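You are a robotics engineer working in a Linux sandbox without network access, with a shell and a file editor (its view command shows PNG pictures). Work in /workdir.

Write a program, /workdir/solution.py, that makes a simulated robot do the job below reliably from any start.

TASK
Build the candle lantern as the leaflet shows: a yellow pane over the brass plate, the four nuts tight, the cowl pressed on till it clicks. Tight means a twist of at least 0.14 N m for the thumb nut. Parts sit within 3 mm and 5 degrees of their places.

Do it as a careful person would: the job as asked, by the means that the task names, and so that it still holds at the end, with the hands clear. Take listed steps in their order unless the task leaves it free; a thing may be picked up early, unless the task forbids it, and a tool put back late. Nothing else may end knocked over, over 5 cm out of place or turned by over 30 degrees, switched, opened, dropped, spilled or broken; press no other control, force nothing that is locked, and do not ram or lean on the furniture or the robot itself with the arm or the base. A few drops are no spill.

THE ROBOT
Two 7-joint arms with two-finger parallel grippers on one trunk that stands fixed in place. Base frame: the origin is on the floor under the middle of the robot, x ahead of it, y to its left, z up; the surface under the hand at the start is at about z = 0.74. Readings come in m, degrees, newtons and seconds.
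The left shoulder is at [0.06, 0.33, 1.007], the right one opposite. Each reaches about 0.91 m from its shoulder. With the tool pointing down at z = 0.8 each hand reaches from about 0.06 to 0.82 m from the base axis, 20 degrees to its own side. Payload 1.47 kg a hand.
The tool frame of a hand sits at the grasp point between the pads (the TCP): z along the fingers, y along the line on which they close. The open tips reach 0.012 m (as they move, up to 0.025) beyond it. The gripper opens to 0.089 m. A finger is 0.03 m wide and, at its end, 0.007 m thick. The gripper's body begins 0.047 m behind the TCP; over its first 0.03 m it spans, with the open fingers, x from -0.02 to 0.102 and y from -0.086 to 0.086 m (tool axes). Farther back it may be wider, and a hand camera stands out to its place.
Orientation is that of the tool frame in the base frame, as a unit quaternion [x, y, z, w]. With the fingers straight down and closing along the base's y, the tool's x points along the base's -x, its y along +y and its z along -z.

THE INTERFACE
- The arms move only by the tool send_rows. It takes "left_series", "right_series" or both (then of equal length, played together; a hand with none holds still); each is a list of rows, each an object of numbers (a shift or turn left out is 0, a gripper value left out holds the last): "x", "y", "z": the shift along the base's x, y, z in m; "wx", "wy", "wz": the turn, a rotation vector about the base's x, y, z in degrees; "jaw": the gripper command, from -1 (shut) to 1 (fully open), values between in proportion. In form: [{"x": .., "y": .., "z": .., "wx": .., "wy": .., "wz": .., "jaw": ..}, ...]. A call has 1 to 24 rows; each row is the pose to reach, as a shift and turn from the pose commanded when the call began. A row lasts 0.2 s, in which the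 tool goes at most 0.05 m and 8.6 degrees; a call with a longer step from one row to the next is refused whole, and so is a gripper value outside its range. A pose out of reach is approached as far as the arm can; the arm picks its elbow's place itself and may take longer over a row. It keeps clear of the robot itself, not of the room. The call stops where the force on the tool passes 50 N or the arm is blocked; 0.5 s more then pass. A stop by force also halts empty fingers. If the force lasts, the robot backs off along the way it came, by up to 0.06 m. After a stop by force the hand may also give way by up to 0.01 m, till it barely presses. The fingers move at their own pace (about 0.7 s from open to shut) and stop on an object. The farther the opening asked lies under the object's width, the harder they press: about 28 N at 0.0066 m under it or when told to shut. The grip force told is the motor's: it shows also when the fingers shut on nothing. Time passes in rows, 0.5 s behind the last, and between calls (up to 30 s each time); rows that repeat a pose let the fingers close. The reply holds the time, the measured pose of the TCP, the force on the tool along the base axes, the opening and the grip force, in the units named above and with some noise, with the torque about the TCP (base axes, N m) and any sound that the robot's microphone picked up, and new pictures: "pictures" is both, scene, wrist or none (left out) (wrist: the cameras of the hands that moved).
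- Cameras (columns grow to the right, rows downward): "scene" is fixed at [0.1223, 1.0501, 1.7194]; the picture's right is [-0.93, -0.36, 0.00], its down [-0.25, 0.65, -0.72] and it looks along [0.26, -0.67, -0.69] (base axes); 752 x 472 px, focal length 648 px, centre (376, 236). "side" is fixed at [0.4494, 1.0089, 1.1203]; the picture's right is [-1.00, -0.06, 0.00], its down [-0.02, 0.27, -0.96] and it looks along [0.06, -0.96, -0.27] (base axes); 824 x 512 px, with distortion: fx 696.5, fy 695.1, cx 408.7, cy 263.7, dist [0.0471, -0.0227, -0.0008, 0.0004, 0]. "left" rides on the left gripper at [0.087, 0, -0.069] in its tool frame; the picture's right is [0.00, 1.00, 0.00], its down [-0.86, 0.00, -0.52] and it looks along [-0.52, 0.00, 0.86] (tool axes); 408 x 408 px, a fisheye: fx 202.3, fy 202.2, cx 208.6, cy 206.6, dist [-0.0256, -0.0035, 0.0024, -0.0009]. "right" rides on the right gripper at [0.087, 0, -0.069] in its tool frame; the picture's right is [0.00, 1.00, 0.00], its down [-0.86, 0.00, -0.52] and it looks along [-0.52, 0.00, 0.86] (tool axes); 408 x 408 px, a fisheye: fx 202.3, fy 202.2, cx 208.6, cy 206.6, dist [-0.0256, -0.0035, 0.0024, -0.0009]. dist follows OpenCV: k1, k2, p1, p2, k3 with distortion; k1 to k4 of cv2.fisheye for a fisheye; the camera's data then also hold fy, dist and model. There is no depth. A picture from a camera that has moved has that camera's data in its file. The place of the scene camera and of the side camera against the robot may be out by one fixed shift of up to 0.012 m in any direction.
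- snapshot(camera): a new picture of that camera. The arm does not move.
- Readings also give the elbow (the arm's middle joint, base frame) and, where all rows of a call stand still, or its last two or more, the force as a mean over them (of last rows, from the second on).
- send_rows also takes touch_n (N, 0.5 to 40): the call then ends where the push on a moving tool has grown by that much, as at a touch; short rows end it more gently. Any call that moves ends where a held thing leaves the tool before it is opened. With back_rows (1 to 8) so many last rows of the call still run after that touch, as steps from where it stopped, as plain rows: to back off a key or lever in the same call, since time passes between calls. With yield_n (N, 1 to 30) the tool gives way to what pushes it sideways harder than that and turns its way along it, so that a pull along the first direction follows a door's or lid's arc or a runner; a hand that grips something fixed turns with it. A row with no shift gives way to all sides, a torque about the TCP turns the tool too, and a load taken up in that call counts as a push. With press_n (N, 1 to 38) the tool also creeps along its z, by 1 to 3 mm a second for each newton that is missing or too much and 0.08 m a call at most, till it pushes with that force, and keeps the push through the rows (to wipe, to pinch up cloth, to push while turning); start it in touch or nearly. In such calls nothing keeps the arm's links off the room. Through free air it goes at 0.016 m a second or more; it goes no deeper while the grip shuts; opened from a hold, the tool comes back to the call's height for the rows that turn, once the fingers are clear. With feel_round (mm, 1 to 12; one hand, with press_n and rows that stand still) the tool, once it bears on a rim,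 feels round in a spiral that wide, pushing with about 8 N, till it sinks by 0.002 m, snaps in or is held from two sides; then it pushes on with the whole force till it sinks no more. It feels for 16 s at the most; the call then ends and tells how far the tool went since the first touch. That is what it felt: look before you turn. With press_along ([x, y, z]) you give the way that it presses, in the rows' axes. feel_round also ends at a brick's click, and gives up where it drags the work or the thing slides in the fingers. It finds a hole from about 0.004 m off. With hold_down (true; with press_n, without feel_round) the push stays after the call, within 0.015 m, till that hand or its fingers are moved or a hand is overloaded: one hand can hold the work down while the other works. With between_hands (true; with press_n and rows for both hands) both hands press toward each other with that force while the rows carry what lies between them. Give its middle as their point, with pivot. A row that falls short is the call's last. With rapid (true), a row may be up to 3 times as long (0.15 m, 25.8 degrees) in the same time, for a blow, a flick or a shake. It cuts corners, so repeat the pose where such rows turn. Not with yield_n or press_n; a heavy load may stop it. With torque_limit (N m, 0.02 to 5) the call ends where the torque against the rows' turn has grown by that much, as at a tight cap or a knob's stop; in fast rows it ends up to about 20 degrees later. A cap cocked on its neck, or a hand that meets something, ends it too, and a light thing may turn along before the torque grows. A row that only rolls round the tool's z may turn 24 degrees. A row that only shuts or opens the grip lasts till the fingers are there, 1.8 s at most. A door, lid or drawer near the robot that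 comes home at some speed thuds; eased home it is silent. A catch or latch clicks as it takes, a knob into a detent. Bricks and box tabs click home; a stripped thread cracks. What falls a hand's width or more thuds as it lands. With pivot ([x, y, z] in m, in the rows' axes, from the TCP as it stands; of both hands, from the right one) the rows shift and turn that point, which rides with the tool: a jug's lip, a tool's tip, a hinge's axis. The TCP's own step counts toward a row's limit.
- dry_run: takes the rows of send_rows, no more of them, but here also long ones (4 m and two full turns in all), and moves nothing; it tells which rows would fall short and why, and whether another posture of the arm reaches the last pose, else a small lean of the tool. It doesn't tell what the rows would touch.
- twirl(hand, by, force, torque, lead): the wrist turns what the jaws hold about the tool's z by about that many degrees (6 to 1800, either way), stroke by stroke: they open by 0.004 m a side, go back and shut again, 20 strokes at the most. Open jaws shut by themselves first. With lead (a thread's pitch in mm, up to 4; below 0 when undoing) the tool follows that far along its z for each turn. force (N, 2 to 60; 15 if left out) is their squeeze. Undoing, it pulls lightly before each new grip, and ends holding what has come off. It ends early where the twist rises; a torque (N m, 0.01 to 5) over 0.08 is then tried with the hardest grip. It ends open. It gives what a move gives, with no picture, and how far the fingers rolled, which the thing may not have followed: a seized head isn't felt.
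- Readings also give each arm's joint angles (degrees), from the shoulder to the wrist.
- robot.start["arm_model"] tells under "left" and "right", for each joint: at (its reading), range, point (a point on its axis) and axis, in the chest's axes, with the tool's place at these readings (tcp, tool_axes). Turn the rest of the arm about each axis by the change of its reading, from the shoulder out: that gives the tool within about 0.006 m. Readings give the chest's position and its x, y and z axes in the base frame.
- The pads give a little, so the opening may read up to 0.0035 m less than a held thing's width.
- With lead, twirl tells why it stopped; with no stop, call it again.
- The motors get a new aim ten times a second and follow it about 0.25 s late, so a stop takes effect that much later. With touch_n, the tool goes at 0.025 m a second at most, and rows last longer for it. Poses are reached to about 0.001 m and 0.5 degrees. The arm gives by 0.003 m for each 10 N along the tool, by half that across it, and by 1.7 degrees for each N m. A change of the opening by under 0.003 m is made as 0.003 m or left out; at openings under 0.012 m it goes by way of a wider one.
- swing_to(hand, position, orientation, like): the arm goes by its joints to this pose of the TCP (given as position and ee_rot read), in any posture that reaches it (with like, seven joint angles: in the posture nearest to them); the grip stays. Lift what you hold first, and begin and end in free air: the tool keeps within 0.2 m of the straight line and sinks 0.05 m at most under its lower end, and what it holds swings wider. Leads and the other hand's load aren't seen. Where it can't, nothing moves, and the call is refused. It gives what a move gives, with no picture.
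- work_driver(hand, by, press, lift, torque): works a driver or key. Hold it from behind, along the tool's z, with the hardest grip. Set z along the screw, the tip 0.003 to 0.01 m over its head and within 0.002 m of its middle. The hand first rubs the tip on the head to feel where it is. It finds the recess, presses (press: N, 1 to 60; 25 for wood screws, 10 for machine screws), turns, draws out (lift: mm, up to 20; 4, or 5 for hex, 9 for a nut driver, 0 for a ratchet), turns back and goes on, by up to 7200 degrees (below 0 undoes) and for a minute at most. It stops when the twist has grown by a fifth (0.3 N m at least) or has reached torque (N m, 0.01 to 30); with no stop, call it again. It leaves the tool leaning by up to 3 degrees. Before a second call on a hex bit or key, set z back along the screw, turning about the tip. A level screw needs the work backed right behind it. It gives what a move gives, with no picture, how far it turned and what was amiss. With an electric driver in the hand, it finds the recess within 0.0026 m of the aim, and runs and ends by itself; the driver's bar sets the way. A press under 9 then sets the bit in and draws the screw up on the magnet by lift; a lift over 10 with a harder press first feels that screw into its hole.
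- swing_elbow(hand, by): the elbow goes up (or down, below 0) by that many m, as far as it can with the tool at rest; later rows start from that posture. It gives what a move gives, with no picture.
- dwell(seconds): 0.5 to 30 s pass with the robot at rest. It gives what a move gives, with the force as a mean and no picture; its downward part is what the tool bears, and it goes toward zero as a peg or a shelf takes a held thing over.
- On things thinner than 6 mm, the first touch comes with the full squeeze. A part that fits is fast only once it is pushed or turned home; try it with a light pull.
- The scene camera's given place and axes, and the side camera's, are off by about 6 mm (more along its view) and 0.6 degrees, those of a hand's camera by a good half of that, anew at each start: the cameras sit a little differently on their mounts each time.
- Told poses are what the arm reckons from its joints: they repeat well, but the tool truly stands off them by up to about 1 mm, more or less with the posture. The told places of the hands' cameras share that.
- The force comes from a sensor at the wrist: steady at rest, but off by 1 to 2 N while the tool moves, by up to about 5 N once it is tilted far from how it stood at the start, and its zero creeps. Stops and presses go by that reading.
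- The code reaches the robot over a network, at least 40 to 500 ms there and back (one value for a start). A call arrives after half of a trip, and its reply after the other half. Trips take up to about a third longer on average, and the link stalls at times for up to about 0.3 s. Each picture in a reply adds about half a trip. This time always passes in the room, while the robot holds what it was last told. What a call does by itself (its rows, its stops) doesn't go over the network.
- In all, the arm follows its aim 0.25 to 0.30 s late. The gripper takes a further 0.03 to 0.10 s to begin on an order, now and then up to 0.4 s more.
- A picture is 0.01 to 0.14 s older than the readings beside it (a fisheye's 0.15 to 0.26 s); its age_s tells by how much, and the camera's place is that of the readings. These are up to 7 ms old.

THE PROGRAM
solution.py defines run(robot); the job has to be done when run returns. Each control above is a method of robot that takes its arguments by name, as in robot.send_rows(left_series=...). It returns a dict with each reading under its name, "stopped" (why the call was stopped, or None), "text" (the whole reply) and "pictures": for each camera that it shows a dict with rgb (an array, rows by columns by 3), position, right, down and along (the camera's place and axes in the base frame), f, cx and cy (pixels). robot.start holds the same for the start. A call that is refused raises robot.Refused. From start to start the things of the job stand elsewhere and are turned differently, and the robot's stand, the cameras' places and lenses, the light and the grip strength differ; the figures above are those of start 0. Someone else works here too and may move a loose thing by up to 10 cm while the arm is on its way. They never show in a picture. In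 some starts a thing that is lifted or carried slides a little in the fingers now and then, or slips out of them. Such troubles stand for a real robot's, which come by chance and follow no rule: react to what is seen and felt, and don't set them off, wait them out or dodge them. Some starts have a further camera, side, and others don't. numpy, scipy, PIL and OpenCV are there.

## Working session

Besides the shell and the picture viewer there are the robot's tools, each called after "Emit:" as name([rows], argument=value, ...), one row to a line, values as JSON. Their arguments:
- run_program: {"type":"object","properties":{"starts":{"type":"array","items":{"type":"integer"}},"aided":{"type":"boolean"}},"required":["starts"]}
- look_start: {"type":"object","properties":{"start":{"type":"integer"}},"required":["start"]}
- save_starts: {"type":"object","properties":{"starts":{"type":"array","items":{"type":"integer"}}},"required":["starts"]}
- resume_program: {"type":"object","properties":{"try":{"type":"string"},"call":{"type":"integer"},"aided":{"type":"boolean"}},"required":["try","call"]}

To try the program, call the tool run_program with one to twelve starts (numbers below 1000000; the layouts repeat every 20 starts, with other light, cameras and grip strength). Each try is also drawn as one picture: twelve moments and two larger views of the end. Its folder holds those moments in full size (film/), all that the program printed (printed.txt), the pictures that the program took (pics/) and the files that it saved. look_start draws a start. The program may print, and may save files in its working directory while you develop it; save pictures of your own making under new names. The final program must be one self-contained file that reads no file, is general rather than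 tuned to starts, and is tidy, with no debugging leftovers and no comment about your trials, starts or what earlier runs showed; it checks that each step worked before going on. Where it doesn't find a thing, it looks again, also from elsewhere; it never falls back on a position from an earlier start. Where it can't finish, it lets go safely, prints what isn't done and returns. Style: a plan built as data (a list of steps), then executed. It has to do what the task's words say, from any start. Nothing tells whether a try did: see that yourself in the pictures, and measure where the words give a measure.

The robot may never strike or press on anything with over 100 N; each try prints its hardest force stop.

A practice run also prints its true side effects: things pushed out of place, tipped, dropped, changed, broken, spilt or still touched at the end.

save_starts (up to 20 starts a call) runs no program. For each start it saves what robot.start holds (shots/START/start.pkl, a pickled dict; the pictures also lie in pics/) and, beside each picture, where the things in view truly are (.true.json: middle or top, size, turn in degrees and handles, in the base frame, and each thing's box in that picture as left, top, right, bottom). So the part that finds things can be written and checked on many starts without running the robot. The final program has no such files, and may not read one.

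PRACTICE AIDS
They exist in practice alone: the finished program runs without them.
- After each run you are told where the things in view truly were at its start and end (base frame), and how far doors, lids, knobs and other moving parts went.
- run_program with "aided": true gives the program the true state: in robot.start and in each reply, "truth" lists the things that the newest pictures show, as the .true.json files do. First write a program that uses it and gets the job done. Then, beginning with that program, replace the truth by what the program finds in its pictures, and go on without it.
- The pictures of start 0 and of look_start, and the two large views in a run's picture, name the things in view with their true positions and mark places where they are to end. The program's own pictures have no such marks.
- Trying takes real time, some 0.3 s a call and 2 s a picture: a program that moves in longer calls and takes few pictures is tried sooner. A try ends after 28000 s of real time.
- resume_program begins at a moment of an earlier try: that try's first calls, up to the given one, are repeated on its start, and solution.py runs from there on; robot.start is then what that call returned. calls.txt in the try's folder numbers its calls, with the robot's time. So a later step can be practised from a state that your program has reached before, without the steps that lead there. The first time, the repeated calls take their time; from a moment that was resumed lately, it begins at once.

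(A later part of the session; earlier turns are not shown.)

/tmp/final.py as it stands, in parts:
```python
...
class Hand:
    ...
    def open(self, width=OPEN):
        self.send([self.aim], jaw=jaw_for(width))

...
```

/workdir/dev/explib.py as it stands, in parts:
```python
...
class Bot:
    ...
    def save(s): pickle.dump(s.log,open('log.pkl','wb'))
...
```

Emit:
run_program(starts=[200,201,202,203,204,205,206,207,208,209,210,211])

```text
start 200: the program ran to its end; ended at 1457 s after 755 calls; force stops 0; side effects: none; picture: runs/030_start200/film.png
truly, at the start (base frame, m): lantern base middle [0.506, 0.211, 0.802], turned -80.0 degrees; candle dish middle [0.318, 0.106, 0.748], turned 151.0 degrees; stub candle middle [0.363, 0.032, 0.762], turned 137.0 degrees; grooved post middle [0.336, 0.442, 0.795], turned -72.0 degrees; yellow pane middle [0.452, 0.389, 0.791], turned -94.0 degrees; grooved post middle [0.352, 0.395, 0.795], turned 108.0 degrees; teal pane middle [0.487, 0.387, 0.791], turned -94.0 degrees; grooved post middle [0.367, 0.347, 0.795], turned 18.0 degrees; yellow pane middle [0.557, 0.382, 0.791], turned -94.0 degrees; grooved post middle [0.383, 0.3, 0.795], turned -72.0 degrees; teal pane middle [0.522, 0.384, 0.791], turned -94.0 degrees; top frame middle [0.596, -0.027, 0.745], turned -164.0 degrees; copper hood middle [0.346, -0.211, 0.765], turned 93.0 degrees; thumb nut middle [0.564, -0.146, 0.747], turned 83.0 degrees; thumb nut middle [0.56, -0.218, 0.747], turned -64.0 degrees; thumb nut middle [0.451, 0.039, 0.747], turned -175.0 degrees
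truly, at the end (base frame, m): lantern base middle [0.509, 0.205, 0.802], turned -83.0 degrees; candle dish middle [0.508, 0.204, 0.761], turned -173.0 degrees; stub candle middle [0.508, 0.204, 0.779], turned 174.0 degrees; grooved post middle [0.548, 0.256, 0.798], turned -173.0 degrees; yellow pane middle [0.555, 0.21, 0.799], turned 98.0 degrees; grooved post middle [0.561, 0.165, 0.798], turned 97.0 degrees; teal pane middle [0.515, 0.159, 0.799], turned -173.0 degrees; grooved post middle [0.469, 0.153, 0.798], turned 6.0 degrees; yellow pane middle [0.463, 0.199, 0.799], turned 97.0 degrees; grooved post middle [0.457, 0.244, 0.798], turned -82.0 degrees; teal pane middle [0.503, 0.25, 0.799], turned -173.0 degrees; top frame middle [0.509, 0.205, 0.848], turned -83.0 degrees; copper hood middle [0.508, 0.205, 0.871], turned 97.0 degrees; thumb nut middle [0.56, 0.165, 0.86], turned 31.0 degrees; thumb nut middle [0.469, 0.153, 0.86], turned -37.0 degrees; thumb nut middle [0.457, 0.245, 0.86], turned -138.0 degrees

start 201: the program ran to its end; ended at 1778 s after 851 calls; force stops 0; side effects: none; picture: runs/030_start201/film.png
truly, at the start (base frame, m): lantern base middle [0.718, 0.059, 0.802], turned -64.0 degrees; candle dish middle [0.495, 0.025, 0.748], turned 112.0 degrees; stub candle middle [0.672, -0.319, 0.762], turned -106.0 degrees; grooved post middle [0.472, 0.363, 0.795], turned -79.0 degrees; yellow pane middle [0.604, 0.236, 0.791], turned -103.0 degrees; grooved post middle [0.482, 0.314, 0.795], turned 101.0 degrees; teal pane middle [0.638, 0.227, 0.791], turned -103.0 degrees; grooved post middle [0.492, 0.265, 0.795], turned 11.0 degrees; yellow pane middle [0.706, 0.211, 0.791], turned -103.0 degrees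; grooved post middle [0.502, 0.216, 0.795], turned -79.0 degrees; teal pane middle [0.672, 0.219, 0.791], turned -103.0 degrees; top frame middle [0.665, -0.138, 0.745], turned -67.0 degrees; copper hood middle [0.487, -0.335, 0.765], turned -110.0 degrees; thumb nut middle [0.474, -0.204, 0.747], turned -60.0 degrees; thumb nut middle [0.534, -0.122, 0.747], turned 23.0 degrees; thumb nut middle [0.428, 0.153, 0.747], turned -54.0 degrees
truly, at the end (base frame, m): lantern base middle [0.597, 0.087, 0.802], turned -67.0 degrees; candle dish middle [0.598, 0.086, 0.761], turned 89.0 degrees; stub candle middle [0.598, 0.086, 0.779], turned -83.0 degrees; grooved post middle [0.537, 0.112, 0.798], turned -67.0 degrees; yellow pane middle [0.64, 0.104, 0.799], turned 113.0 degrees; grooved post middle [0.658, 0.062, 0.798], turned 113.0 degrees; teal pane middle [0.579, 0.13, 0.799], turned -157.0 degrees; grooved post middle [0.573, 0.026, 0.798], turned 23.0 degrees; yellow pane middle [0.555, 0.068, 0.799], turned 113.0 degrees; grooved post middle [0.622, 0.147, 0.798], turned -158.0 degrees; teal pane middle [0.616, 0.044, 0.799], turned -157.0 degrees; top frame middle [0.597, 0.088, 0.848], turned 23.0 degrees; copper hood middle [0.597, 0.087, 0.871], turned -67.0 degrees; thumb nut middle [0.537, 0.111, 0.86], turned -60.0 degrees; thumb nut middle [0.658, 0.063, 0.86], turned 17.0 degrees; thumb nut middle [0.573, 0.027, 0.86], turned -65.0 degrees
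Trouble in step 'the dish into the recess': the dish is not where it was.

start 202: the program ran to its end; ended at 1636 s after 882 calls; force stops 0; side effects: none; picture: runs/030_start202/film.png
truly, at the start (base frame, m): lantern base middle [0.457, 0.171, 0.802], turned 81.0 degrees; candle dish middle [0.316, 0.041, 0.748], turned -37.0 degrees; stub candle middle [0.433, -0.208, 0.762], turned 33.0 degrees; grooved post middle [0.288, 0.472, 0.795], turned -80.0 degrees; yellow pane middle [0.47, 0.319, 0.791], turned -53.0 degrees; grooved post middle [0.297, 0.422, 0.795], turned 100.0 degrees; teal pane middle [0.498, 0.34, 0.791], turned -53.0 degrees; grooved post middle [0.306, 0.373, 0.795], turned 10.0 degrees; yellow pane middle [0.554, 0.382, 0.791], turned -53.0 degrees; grooved post middle [0.315, 0.324, 0.795], turned -80.0 degrees; teal pane middle [0.526, 0.361, 0.791], turned -53.0 degrees; top frame middle [0.474, -0.03, 0.745], turned 10.0 degrees; copper hood middle [0.33, -0.319, 0.765], turned -51.0 degrees; thumb nut middle [0.28, -0.02, 0.747], turned -104.0 degrees; thumb nut middle [0.338, -0.142, 0.747], turned -121.0 degrees; thumb nut middle [0.64, -0.146, 0.747], turned 141.0 degrees
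truly, at the end (base frame, m): lantern base middle [0.456, 0.172, 0.802], turned 83.0 degrees; candle dish middle [0.455, 0.172, 0.761], turned -36.0 degrees; stub candle middle [0.455, 0.172, 0.779], turned 146.0 degrees; grooved post middle [0.496, 0.121, 0.798], turned 83.0 degrees; yellow pane middle [0.501, 0.166, 0.799], turned -97.0 degrees; grooved post middle [0.507, 0.212, 0.798], turned 172.0 degrees; teal pane middle [0.45, 0.126, 0.799], turned -7.0 degrees; grooved post middle [0.416, 0.223, 0.798], turned -97.0 degrees; yellow pane middle [0.41, 0.178, 0.799], turned -97.0 degrees; grooved post middle [0.405, 0.132, 0.798], turned -6.0 degrees; teal pane middle [0.461, 0.218, 0.799], turned -7.0 degrees; top frame middle [0.456, 0.172, 0.848], turned 83.0 degrees; copper hood middle [0.455, 0.172, 0.871], turned -7.0 degrees; thumb nut middle [0.404, 0.132, 0.86], turned -140.0 degrees; thumb nut middle [0.416, 0.223, 0.86], turned 140.0 degrees; thumb nut middle [0.507, 0.212, 0.86], turned -168.0 degrees
Trouble in step 'nut 1 onto its rod': the nut slipped out of the fingers.

start 203: the program ran to its end; ended at 1784 s after 773 calls; force stops 0; side effects: none; picture: runs/030_start203/film.png
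truly, at the start (base frame, m): lantern base middle [0.595, 0.031, 0.802], turned 121.0 degrees; candle dish middle [0.368, -0.044, 0.748], turned 125.0 degrees; stub candle middle [0.431, -0.122, 0.762], turned -28.0 degrees; grooved post middle [0.366, 0.27, 0.795], turned -76.0 degrees; yellow pane middle [0.482, 0.219, 0.791], turned -101.0 degrees; grooved post middle [0.379, 0.221, 0.795], turned 104.0 degrees; teal pane middle [0.516, 0.212, 0.791], turned -101.0 degrees; grooved post middle [0.391, 0.173, 0.795], turned 14.0 degrees; yellow pane middle [0.585, 0.198, 0.791], turned -101.0 degrees; grooved post middle [0.403, 0.124, 0.795], turned -76.0 degrees; teal pane middle [0.55, 0.205, 0.791], turned -101.0 degrees; top frame middle [0.55, -0.235, 0.745], turned -78.0 degrees; copper hood middle [0.345, -0.371, 0.765], turned -43.0 degrees; thumb nut middle [0.327, 0.023, 0.747], turned 42.0 degrees; thumb nut middle [0.366, -0.242, 0.747], turned -111.0 degrees; thumb nut middle [0.597, -0.108, 0.747], turned 150.0 degrees
truly, at the end (base frame, m): lantern base middle [0.598, 0.029, 0.802], turned 115.0 degrees; candle dish middle [0.597, 0.029, 0.761], turned 120.0 degrees; stub candle middle [0.597, 0.029, 0.779], turned -33.0 degrees; grooved post middle [0.659, 0.006, 0.798], turned 115.0 degrees; yellow pane middle [0.556, 0.01, 0.799], turned -65.0 degrees; grooved post middle [0.575, -0.032, 0.798], turned 25.0 degrees; teal pane middle [0.578, 0.07, 0.799], turned 25.0 degrees; grooved post middle [0.537, 0.051, 0.798], turned -65.0 degrees; yellow pane middle [0.639, 0.048, 0.799], turned -65.0 degrees; grooved post middle [0.621, 0.09, 0.798], turned -156.0 degrees; teal pane middle [0.617, -0.013, 0.799], turned 25.0 degrees; top frame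 middle [0.599, 0.029, 0.848], turned -65.0 degrees; copper hood middle [0.599, 0.028, 0.871], turned 25.0 degrees; thumb nut middle [0.659, 0.006, 0.86], turned 40.0 degrees; thumb nut middle [0.576, -0.032, 0.86], turned -116.0 degrees; thumb nut middle [0.621, 0.09, 0.86], turned 172.0 degrees

start 204: the program ran to its end; ended at 1754 s after 893 calls; force stops 0; side effects: none; picture: runs/030_start204/film.png
truly, at the start (base frame, m): lantern base middle [0.688, 0.046, 0.802], turned 143.0 degrees; candle dish middle [0.362, 0.12, 0.748], turned -169.0 degrees; stub candle middle [0.453, 0.102, 0.762], turned -23.0 degrees; grooved post middle [0.429, 0.365, 0.795], turned -90.0 degrees; yellow pane middle [0.502, 0.258, 0.791], turned -107.0 degrees; grooved post middle [0.429, 0.315, 0.795], turned 90.0 degrees; teal pane middle [0.536, 0.248, 0.791], turned -107.0 degrees; grooved post middle [0.429, 0.265, 0.795], turned 0.0 degrees; yellow pane middle [0.603, 0.227, 0.791], turned -107.0 degrees; grooved post middle [0.429, 0.215, 0.795], turned -90.0 degrees; teal pane middle [0.569, 0.237, 0.791], turned -107.0 degrees; top frame middle [0.571, -0.132, 0.745], turned -100.0 degrees; copper hood middle [0.507, -0.395, 0.765], turned -89.0 degrees; thumb nut middle [0.388, -0.012, 0.747], turned -54.0 degrees; thumb nut middle [0.758, -0.272, 0.747], turned 152.0 degrees; thumb nut middle [0.486, -0.022, 0.747], turned 97.0 degrees
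truly, at the end (base frame, m): lantern base middle [0.618, 0.088, 0.802], turned 145.0 degrees; candle dish middle [0.617, 0.089, 0.761], turned 156.0 degrees; stub candle middle [0.617, 0.089, 0.779], turned 2.0 degrees; grooved post middle [0.682, 0.1, 0.798], turned 144.0 degrees; yellow pane middle [0.591, 0.051, 0.799], turned 145.0 degrees; grooved post middle [0.629, 0.025, 0.798], turned 55.0 degrees; teal pane middle [0.58, 0.115, 0.799], turned -125.0 degrees; grooved post middle [0.606, 0.153, 0.798], turned -125.0 degrees; yellow pane middle [0.644, 0.127, 0.799], turned 145.0 degrees; grooved post middle [0.553, 0.077, 0.798], turned -35.0 degrees; teal pane middle [0.656, 0.062, 0.799], turned -125.0 degrees; top frame middle [0.618, 0.088, 0.848], turned -35.0 degrees; copper hood middle [0.618, 0.088, 0.871], turned -35.0 degrees; thumb nut middle [0.682, 0.1, 0.86], turned -55.0 degrees; thumb nut middle [0.629, 0.024, 0.86], turned 150.0 degrees; thumb nut middle [0.553, 0.077, 0.86], turned 152.0 degrees

start 205: the program ran to its end; ended at 1951 s after 852 calls; force stops 0; side effects: none; picture: runs/030_start205/film.png
truly, at the start (base frame, m): lantern base middle [0.477, 0.109, 0.802], turned 80.0 degrees; candle dish middle [0.303, -0.055, 0.748], turned -92.0 degrees; stub candle middle [0.598, -0.167, 0.762], turned 113.0 degrees; grooved post middle [0.356, 0.265, 0.795], turned -93.0 degrees; yellow pane middle [0.486, 0.277, 0.791], turned -76.0 degrees; grooved post middle [0.354, 0.215, 0.795], turned 87.0 degrees; teal pane middle [0.52, 0.285, 0.791], turned -76.0 degrees; grooved post middle [0.352, 0.165, 0.795], turned -3.0 degrees; yellow pane middle [0.588, 0.302, 0.791], turned -76.0 degrees; grooved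 post middle [0.349, 0.115, 0.795], turned -93.0 degrees; teal pane middle [0.554, 0.294, 0.791], turned -76.0 degrees; top frame middle [0.472, -0.08, 0.745], turned 57.0 degrees; copper hood middle [0.308, -0.176, 0.765], turned 79.0 degrees; thumb nut middle [0.573, -0.261, 0.747], turned -136.0 degrees; thumb nut middle [0.294, -0.305, 0.747], turned 45.0 degrees; thumb nut middle [0.309, 0.017, 0.747], turned -173.0 degrees
truly, at the end (base frame, m): lantern base middle [0.479, 0.108, 0.802], turned 78.0 degrees; candle dish middle [0.479, 0.107, 0.761], turned -42.0 degrees; stub candle middle [0.478, 0.107, 0.779], turned -158.0 degrees; grooved post middle [0.534, 0.143, 0.798], turned 168.0 degrees; yellow pane middle [0.434, 0.117, 0.799], turned -102.0 degrees; grooved post middle [0.516, 0.054, 0.798], turned 79.0 degrees; teal pane middle [0.489, 0.153, 0.799], turned -12.0 degrees; grooved post middle [0.425, 0.072, 0.798], turned -11.0 degrees; yellow pane middle [0.525, 0.098, 0.799], turned -102.0 degrees; grooved post middle [0.443, 0.162, 0.798], turned -102.0 degrees; teal pane middle [0.47, 0.063, 0.799], turned -11.0 degrees; top frame middle [0.479, 0.108, 0.848], turned 78.0 degrees; copper hood middle [0.479, 0.108, 0.871], turned 78.0 degrees; thumb nut middle [0.425, 0.072, 0.86], turned -179.0 degrees; thumb nut middle [0.443, 0.162, 0.86], turned 64.0 degrees; thumb nut middle [0.515, 0.054, 0.86], turned 174.0 degrees
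Trouble in step 'the candle into the dish': the candle is not where it was.
Trouble in step 'nut 2 onto its rod': the nut slipped out of the fingers.

start 206: the program ran to its end; ended at 1798 s after 830 calls; force stops 0; side effects: none; picture: runs/030_start206/film.png
truly, at the start (base frame, m): lantern base middle [0.585, 0.052, 0.802], turned -160.0 degrees; candle dish middle [0.343, -0.144, 0.748], turned -105.0 degrees; stub candle middle [0.638, -0.219, 0.762], turned -20.0 degrees; grooved post middle [0.378, 0.34, 0.795], turned -90.0 degrees; yellow pane middle [0.471, 0.204, 0.791], turned -68.0 degrees; grooved post middle [0.379, 0.29, 0.795], turned 90.0 degrees; teal pane middle [0.503, 0.217, 0.791], turned -68.0 degrees; grooved post middle [0.379, 0.24, 0.795], turned 0.0 degrees; yellow pane middle [0.568, 0.243, 0.791], turned -68.0 degrees; grooved post middle [0.379, 0.19, 0.795], turned -90.0 degrees; teal pane middle [0.535, 0.23, 0.791], turned -68.0 degrees; top frame middle [0.465, -0.126, 0.745], turned -19.0 degrees; copper hood middle [0.489, -0.333, 0.765], turned -176.0 degrees; thumb nut middle [0.71, -0.018, 0.747], turned 139.0 degrees; thumb nut middle [0.409, -0.302, 0.747], turned -48.0 degrees; thumb nut middle [0.333, -0.058, 0.747], turned -174.0 degrees
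truly, at the end (base frame, m): lantern base middle [0.588, 0.052, 0.802], turned -163.0 degrees; candle dish middle [0.587, 0.053, 0.761], turned -49.0 degrees; stub candle middle [0.588, 0.053, 0.779], turned -5.0 degrees; grooved post middle [0.53, 0.082, 0.798], turned -73.0 degrees; yellow pane middle [0.601, 0.008, 0.799], turned 17.0 degrees; grooved post middle [0.618, 0.11, 0.798], turned -163.0 degrees; teal pane middle [0.631, 0.065, 0.799], turned -73.0 degrees; grooved post middle [0.557, -0.005, 0.798], turned 18.0 degrees; yellow pane middle [0.573, 0.096, 0.799], turned 17.0 degrees; grooved post middle [0.645, 0.021, 0.798], turned 107.0 degrees; teal pane middle [0.544, 0.039, 0.799], turned -73.0 degrees; top frame middle [0.588, 0.052, 0.848], turned 17.0 degrees; copper hood middle [0.587, 0.051, 0.871], turned -163.0 degrees; thumb nut middle [0.645, 0.022, 0.86], turned 158.0 degrees; thumb nut middle [0.557, -0.005, 0.86], turned -36.0 degrees; thumb nut middle [0.618, 0.11, 0.86], turned -169.0 degrees
Trouble in step 'nut 2 onto its rod': the nut slipped out of the fingers.

start 207: the program ran to its end; ended at 1678 s after 893 calls; force stops 0; side effects: none; picture: runs/030_start207/film.png
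truly, at the start (base frame, m): lantern base middle [0.527, 0.12, 0.802], turned 88.0 degrees; candle dish middle [0.339, -0.022, 0.748], turned 70.0 degrees; stub candle middle [0.286, -0.255, 0.762], turned -165.0 degrees; grooved post middle [0.346, 0.296, 0.795], turned -104.0 degrees; yellow pane middle [0.418, 0.275, 0.791], turned -74.0 degrees; grooved post middle [0.334, 0.247, 0.795], turned 76.0 degrees; teal pane middle [0.452, 0.285, 0.791], turned -74.0 degrees; grooved post middle [0.322, 0.199, 0.795], turned -14.0 degrees; yellow pane middle [0.519, 0.304, 0.791], turned -74.0 degrees; grooved post middle [0.311, 0.15, 0.795], turned -104.0 degrees; teal pane middle [0.486, 0.294, 0.791], turned -74.0 degrees; top frame middle [0.521, -0.185, 0.745], turned -7.0 degrees; copper hood middle [0.593, -0.379, 0.765], turned 154.0 degrees; thumb nut middle [0.305, -0.451, 0.747], turned -127.0 degrees; thumb nut middle [0.464, -0.307, 0.747], turned -144.0 degrees; thumb nut middle [0.645, -0.167, 0.747], turned -109.0 degrees
truly, at the end (base frame, m): lantern base middle [0.527, 0.121, 0.802], turned 85.0 degrees; candle dish middle [0.526, 0.12, 0.761], turned 87.0 degrees; stub candle middle [0.526, 0.12, 0.779], turned -110.0 degrees; grooved post middle [0.569, 0.071, 0.798], turned 86.0 degrees; yellow pane middle [0.573, 0.117, 0.799], turned -95.0 degrees; grooved post middle [0.577, 0.162, 0.798], turned 174.0 degrees; teal pane middle [0.531, 0.167, 0.799], turned -6.0 degrees; grooved post middle [0.477, 0.079, 0.798], turned -5.0 degrees; yellow pane middle [0.48, 0.124, 0.799], turned -95.0 degrees; grooved post middle [0.485, 0.171, 0.798], turned -95.0 degrees; teal pane middle [0.523, 0.074, 0.799], turned -5.0 degrees; top frame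 middle [0.528, 0.121, 0.848], turned -5.0 degrees; copper hood middle [0.527, 0.121, 0.871], turned 175.0 degrees; thumb nut middle [0.486, 0.171, 0.86], turned -85.0 degrees; thumb nut middle [0.477, 0.079, 0.86], turned -149.0 degrees; thumb nut middle [0.577, 0.163, 0.86], turned -76.0 degrees
Trouble in step 'the hood into the frame': the hood slipped out of the fingers.

start 208: the program ran to its end; ended at 1726 s after 854 calls; force stops 0; side effects: none; picture: runs/030_start208/film.png
truly, at the start (base frame, m): lantern base middle [0.456, 0.02, 0.802], turned -171.0 degrees; candle dish middle [0.513, -0.145, 0.748], turned -105.0 degrees; stub candle middle [0.701, -0.377, 0.762], turned 90.0 degrees; grooved post middle [0.327, 0.216, 0.795], turned -93.0 degrees; yellow pane middle [0.573, 0.15, 0.791], turned -81.0 degrees; grooved post middle [0.325, 0.166, 0.795], turned 87.0 degrees; teal pane middle [0.607, 0.156, 0.791], turned -81.0 degrees; grooved post middle [0.323, 0.116, 0.795], turned -3.0 degrees; yellow pane middle [0.676, 0.167, 0.791], turned -81.0 degrees; grooved post middle [0.321, 0.066, 0.795], turned -93.0 degrees; teal pane middle [0.642, 0.161, 0.791], turned -81.0 degrees; top frame middle [0.631, -0.197, 0.745], turned -79.0 degrees; copper hood middle [0.562, -0.362, 0.765], turned 62.0 degrees; thumb nut middle [0.329, -0.041, 0.747], turned -61.0 degrees; thumb nut middle [0.363, -0.396, 0.747], turned 76.0 degrees; thumb nut middle [0.467, -0.304, 0.747], turned 59.0 degrees
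truly, at the end (base frame, m): lantern base middle [0.46, 0.019, 0.802], turned -173.0 degrees; candle dish middle [0.46, 0.019, 0.761], turned -62.0 degrees; stub candle middle [0.46, 0.019, 0.779], turned 154.0 degrees; grooved post middle [0.501, 0.071, 0.798], turned -173.0 degrees; yellow pane middle [0.465, -0.027, 0.799], turned 7.0 degrees; grooved post middle [0.42, -0.032, 0.798], turned 7.0 degrees; teal pane middle [0.506, 0.024, 0.799], turned -83.0 degrees; grooved post middle [0.409, 0.06, 0.798], turned -83.0 degrees; yellow pane middle [0.454, 0.066, 0.799], turned 7.0 degrees; grooved post middle [0.511, -0.021, 0.798], turned 97.0 degrees; teal pane middle [0.415, 0.013, 0.799], turned -83.0 degrees; top frame middle [0.46, 0.019, 0.848], turned -83.0 degrees; copper hood middle [0.46, 0.019, 0.871], turned 97.0 degrees; thumb nut middle [0.511, -0.021, 0.86], turned -93.0 degrees; thumb nut middle [0.419, -0.032, 0.86], turned 70.0 degrees; thumb nut middle [0.5, 0.07, 0.86], turned 77.0 degrees
Trouble in step 'the candle into the dish': the candle is not where it was.
Trouble in step 'the frame over the rods': the frame slipped out of the fingers.

start 209: the program ran to its end; ended at 1514 s after 802 calls; force stops 0; side effects: none; picture: runs/030_start209/film.png
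truly, at the start (base frame, m): lantern base middle [0.557, 0.219, 0.802], turned 3.0 degrees; candle dish middle [0.569, 0.027, 0.748], turned -52.0 degrees; stub candle middle [0.285, -0.063, 0.762], turned -163.0 degrees; grooved post middle [0.423, 0.415, 0.795], turned -96.0 degrees; yellow pane middle [0.498, 0.383, 0.791], turned -105.0 degrees; grooved post middle [0.418, 0.365, 0.795], turned 84.0 degrees; teal pane middle [0.531, 0.374, 0.791], turned -105.0 degrees; grooved post middle [0.413, 0.315, 0.795], turned -6.0 degrees; yellow pane middle [0.599, 0.356, 0.791], turned -105.0 degrees; grooved post middle [0.408, 0.265, 0.795], turned -96.0 degrees; teal pane middle [0.565, 0.365, 0.791], turned -105.0 degrees; top frame middle [0.424, 0.008, 0.745], turned 48.0 degrees; copper hood middle [0.412, -0.152, 0.765], turned -56.0 degrees; thumb nut middle [0.431, 0.199, 0.747], turned -47.0 degrees; thumb nut middle [0.315, 0.187, 0.747], turned 117.0 degrees; thumb nut middle [0.328, -0.19, 0.747], turned -91.0 degrees
truly, at the end (base frame, m): lantern base middle [0.559, 0.222, 0.802], turned -2.0 degrees; candle dish middle [0.559, 0.222, 0.761], turned -55.0 degrees; stub candle middle [0.559, 0.222, 0.779], turned -105.0 degrees; grooved post middle [0.606, 0.266, 0.798], turned 178.0 degrees; yellow pane middle [0.556, 0.175, 0.799], turned 178.0 degrees; grooved post middle [0.511, 0.178, 0.798], turned -2.0 degrees; teal pane middle [0.604, 0.22, 0.799], turned 87.0 degrees; grooved post middle [0.515, 0.27, 0.798], turned -91.0 degrees; yellow pane middle [0.561, 0.268, 0.799], turned 177.0 degrees; grooved post middle [0.602, 0.174, 0.798], turned 89.0 degrees; teal pane middle [0.512, 0.224, 0.799], turned 87.0 degrees; top frame middle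 [0.558, 0.222, 0.848], turned 88.0 degrees; copper hood middle [0.558, 0.222, 0.871], turned -2.0 degrees; thumb nut middle [0.514, 0.27, 0.86], turned 60.0 degrees; thumb nut middle [0.606, 0.266, 0.86], turned 124.0 degrees; thumb nut middle [0.511, 0.178, 0.86], turned -6.0 degrees

start 210: the program ran to its end; ended at 1640 s after 847 calls; force stops 0; side effects: none; picture: runs/030_start210/film.png
truly, at the start (base frame, m): lantern base middle [0.66, 0.191, 0.802], turned -163.0 degrees; candle dish middle [0.474, 0.222, 0.748], turned -92.0 degrees; stub candle middle [0.499, -0.085, 0.762], turned -5.0 degrees; grooved post middle [0.38, 0.53, 0.795], turned -74.0 degrees; yellow pane middle [0.524, 0.37, 0.791], turned -96.0 degrees; grooved post middle [0.394, 0.482, 0.795], turned 106.0 degrees; teal pane middle [0.559, 0.366, 0.791], turned -96.0 degrees; grooved post middle [0.408, 0.434, 0.795], turned 16.0 degrees; yellow pane middle [0.628, 0.358, 0.791], turned -96.0 degrees; grooved post middle [0.422, 0.386, 0.795], turned -74.0 degrees; teal pane middle [0.594, 0.362, 0.791], turned -96.0 degrees; top frame middle [0.655, -0.183, 0.745], turned 145.0 degrees; copper hood middle [0.611, -0.039, 0.765], turned -11.0 degrees; thumb nut middle [0.515, 0.023, 0.747], turned 72.0 degrees; thumb nut middle [0.469, 0.099, 0.747], turned -46.0 degrees; thumb nut middle [0.609, 0.067, 0.747], turned -35.0 degrees
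truly, at the end (base frame, m): lantern base middle [0.631, 0.193, 0.802], turned -169.0 degrees; candle dish middle [0.632, 0.193, 0.761], turned -50.0 degrees; stub candle middle [0.632, 0.193, 0.779], turned 37.0 degrees; grooved post middle [0.668, 0.248, 0.798], turned -169.0 degrees; yellow pane middle [0.622, 0.238, 0.799], turned -169.0 degrees; grooved post middle [0.578, 0.229, 0.798], turned -79.0 degrees; teal pane middle [0.677, 0.201, 0.799], turned 101.0 degrees; grooved post middle [0.685, 0.157, 0.798], turned 101.0 degrees; yellow pane middle [0.64, 0.148, 0.799], turned -169.0 degrees; grooved post middle [0.595, 0.139, 0.798], turned 11.0 degrees; teal pane middle [0.586, 0.183, 0.799], turned 101.0 degrees; top frame middle [0.631, 0.193, 0.848], turned 101.0 degrees; copper hood middle [0.631, 0.194, 0.871], turned 11.0 degrees; thumb nut middle [0.595, 0.139, 0.86], turned 18.0 degrees; thumb nut middle [0.667, 0.247, 0.86], turned -73.0 degrees; thumb nut middle [0.685, 0.157, 0.86], turned -1.0 degrees
Trouble in step 'the frame over the rods': the frame is not where it was.

start 211: the program ran to its end; ended at 1594 s after 824 calls; force stops 0; side effects: none; picture: runs/030_start211/film.png
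truly, at the start (base frame, m): lantern base middle [0.586, 0.219, 0.802], turned 173.0 degrees; candle dish middle [0.288, 0.143, 0.748], turned -20.0 degrees; stub candle middle [0.356, 0.205, 0.762], turned 11.0 degrees; grooved post middle [0.312, 0.464, 0.795], turned -89.0 degrees; yellow pane middle [0.417, 0.379, 0.791], turned -68.0 degrees; grooved post middle [0.313, 0.414, 0.795], turned 91.0 degrees; teal pane middle [0.449, 0.392, 0.791], turned -68.0 degrees; grooved post middle [0.314, 0.364, 0.795], turned 1.0 degrees; yellow pane middle [0.514, 0.419, 0.791], turned -68.0 degrees; grooved post middle [0.316, 0.314, 0.795], turned -89.0 degrees; teal pane middle [0.482, 0.406, 0.791], turned -68.0 degrees; top frame middle [0.527, -0.146, 0.745], turned 166.0 degrees; copper hood middle [0.596, -0.332, 0.765], turned -49.0 degrees; thumb nut middle [0.343, -0.274, 0.747], turned -142.0 degrees; thumb nut middle [0.308, 0.07, 0.747], turned 42.0 degrees; thumb nut middle [0.344, -0.112, 0.747], turned 49.0 degrees
truly, at the end (base frame, m): lantern base middle [0.588, 0.219, 0.802], turned 171.0 degrees; candle dish middle [0.588, 0.218, 0.761], turned 60.0 degrees; stub candle middle [0.588, 0.218, 0.779], turned 32.0 degrees; grooved post middle [0.641, 0.257, 0.798], turned 171.0 degrees; yellow pane middle [0.581, 0.174, 0.799], turned -9.0 degrees; grooved post middle [0.535, 0.181, 0.798], turned -10.0 degrees; teal pane middle [0.634, 0.211, 0.799], turned -100.0 degrees; grooved post middle [0.551, 0.272, 0.798], turned -99.0 degrees; yellow pane middle [0.595, 0.264, 0.799], turned -9.0 degrees; grooved post middle [0.626, 0.166, 0.798], turned 81.0 degrees; teal pane middle [0.543, 0.226, 0.799], turned -100.0 degrees; top frame middle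 [0.589, 0.22, 0.848], turned 171.0 degrees; copper hood middle [0.588, 0.219, 0.871], turned -9.0 degrees; thumb nut middle [0.55, 0.272, 0.86], turned -125.0 degrees; thumb nut middle [0.535, 0.181, 0.86], turned 32.0 degrees; thumb nut middle [0.641, 0.257, 0.86], turned -7.0 degrees
Trouble in step 'nut 1 onto its rod': the nut slipped out of the fingers.
```

```bash
cd /workdir; ls runs/030_start200 runs/030_start200/film | head -40; tail -25 runs/030_start200/calls.txt | cut -c1-260; grep -c snap runs/030*/calls.txt; grep -ih "crack\|thud" runs/030*/calls.txt | cut -c1-160 | head -20
```

```text
runs/030_start200:
calls.txt
film
film.png
pics
printed.txt
solution.py

runs/030_start200/film:
00_0s.png
01_42s.png
02_109s.png
03_159s.png
04_225s.png
05_318s.png
06_511s.png
07_701s.png
08_864s.png
09_1015s.png
10_1249s.png
11_1457s.png
731 1411.8 s snapshot
732 1413.2 s send_rows
733 1419.8 s send_rows
734 1420.0 s snapshot
735 1421.2 s send_rows
736 1423.3 s send_rows
737 1425.0 s send_rows
738 1426.5 s send_rows
739 1428.4 s send_rows
740 1431.2 s send_rows
741 1431.4 s snapshot
742 1433.7 s send_rows
743 1435.5 s send_rows
744 1435.7 s snapshot
745 1438.7 s send_rows
746 1440.0 s send_rows
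747 1443.8 s send_rows
748 1447.0 s send_rows
749 1448.0 s send_rows
750 1449.1 s send_rows
751 1450.4 s send_rows
752 1451.7 s send_rows
753 1451.8 s snapshot
754 1455.4 s send_rows
755 1456.4 s swing_elbow
runs/030_start200/calls.txt:110
runs/030_start201/calls.txt:132
runs/030_start202/calls.txt:132
runs/030_start203/calls.txt:106
runs/030_start204/calls.txt:139
runs/030_start205/calls.txt:132
runs/030_start206/calls.txt:125
runs/030_start207/calls.txt:130
runs/030_start208/calls.txt:139
runs/030_start209/calls.txt:117
runs/030_start210/calls.txt:127
runs/030_start211/calls.txt:121
```

```bash
cd /workdir; ls runs/030_start200/pics | tail -4; cat > dev/ends.py <<'E'
import sys,glob,os
from PIL import Image,ImageDraw
dirs=sorted(glob.glob(f'runs/{sys.argv[1]}_start*'))
W=Image.new('RGB',(4*408,((len(dirs)+3)//4)*408))
for i,d in enumerate(dirs):
    f=sorted(glob.glob(d+'/pics/*.png'))[-1]
    im=Image.open(f).convert('RGB')
    im=im.crop((74,60,334,320)).resize((408,408),Image.LANCZOS)
    ImageDraw.Draw(im).text((4,4),d.split('_')[-1]+' '+os.path.basename(f),fill='white')
    W.paste(im,((i%4)*408,(i//4)*408))
W.save('dev/a.png')
E
python dev/ends.py 030; python -c "
from PIL import Image; print(Image.open('/workdir/runs/030_start200/film/11_1457s.png').size)"
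```

```text
803_left.json
803_left.png
812_left.json
812_left.png
(640, 400)
```

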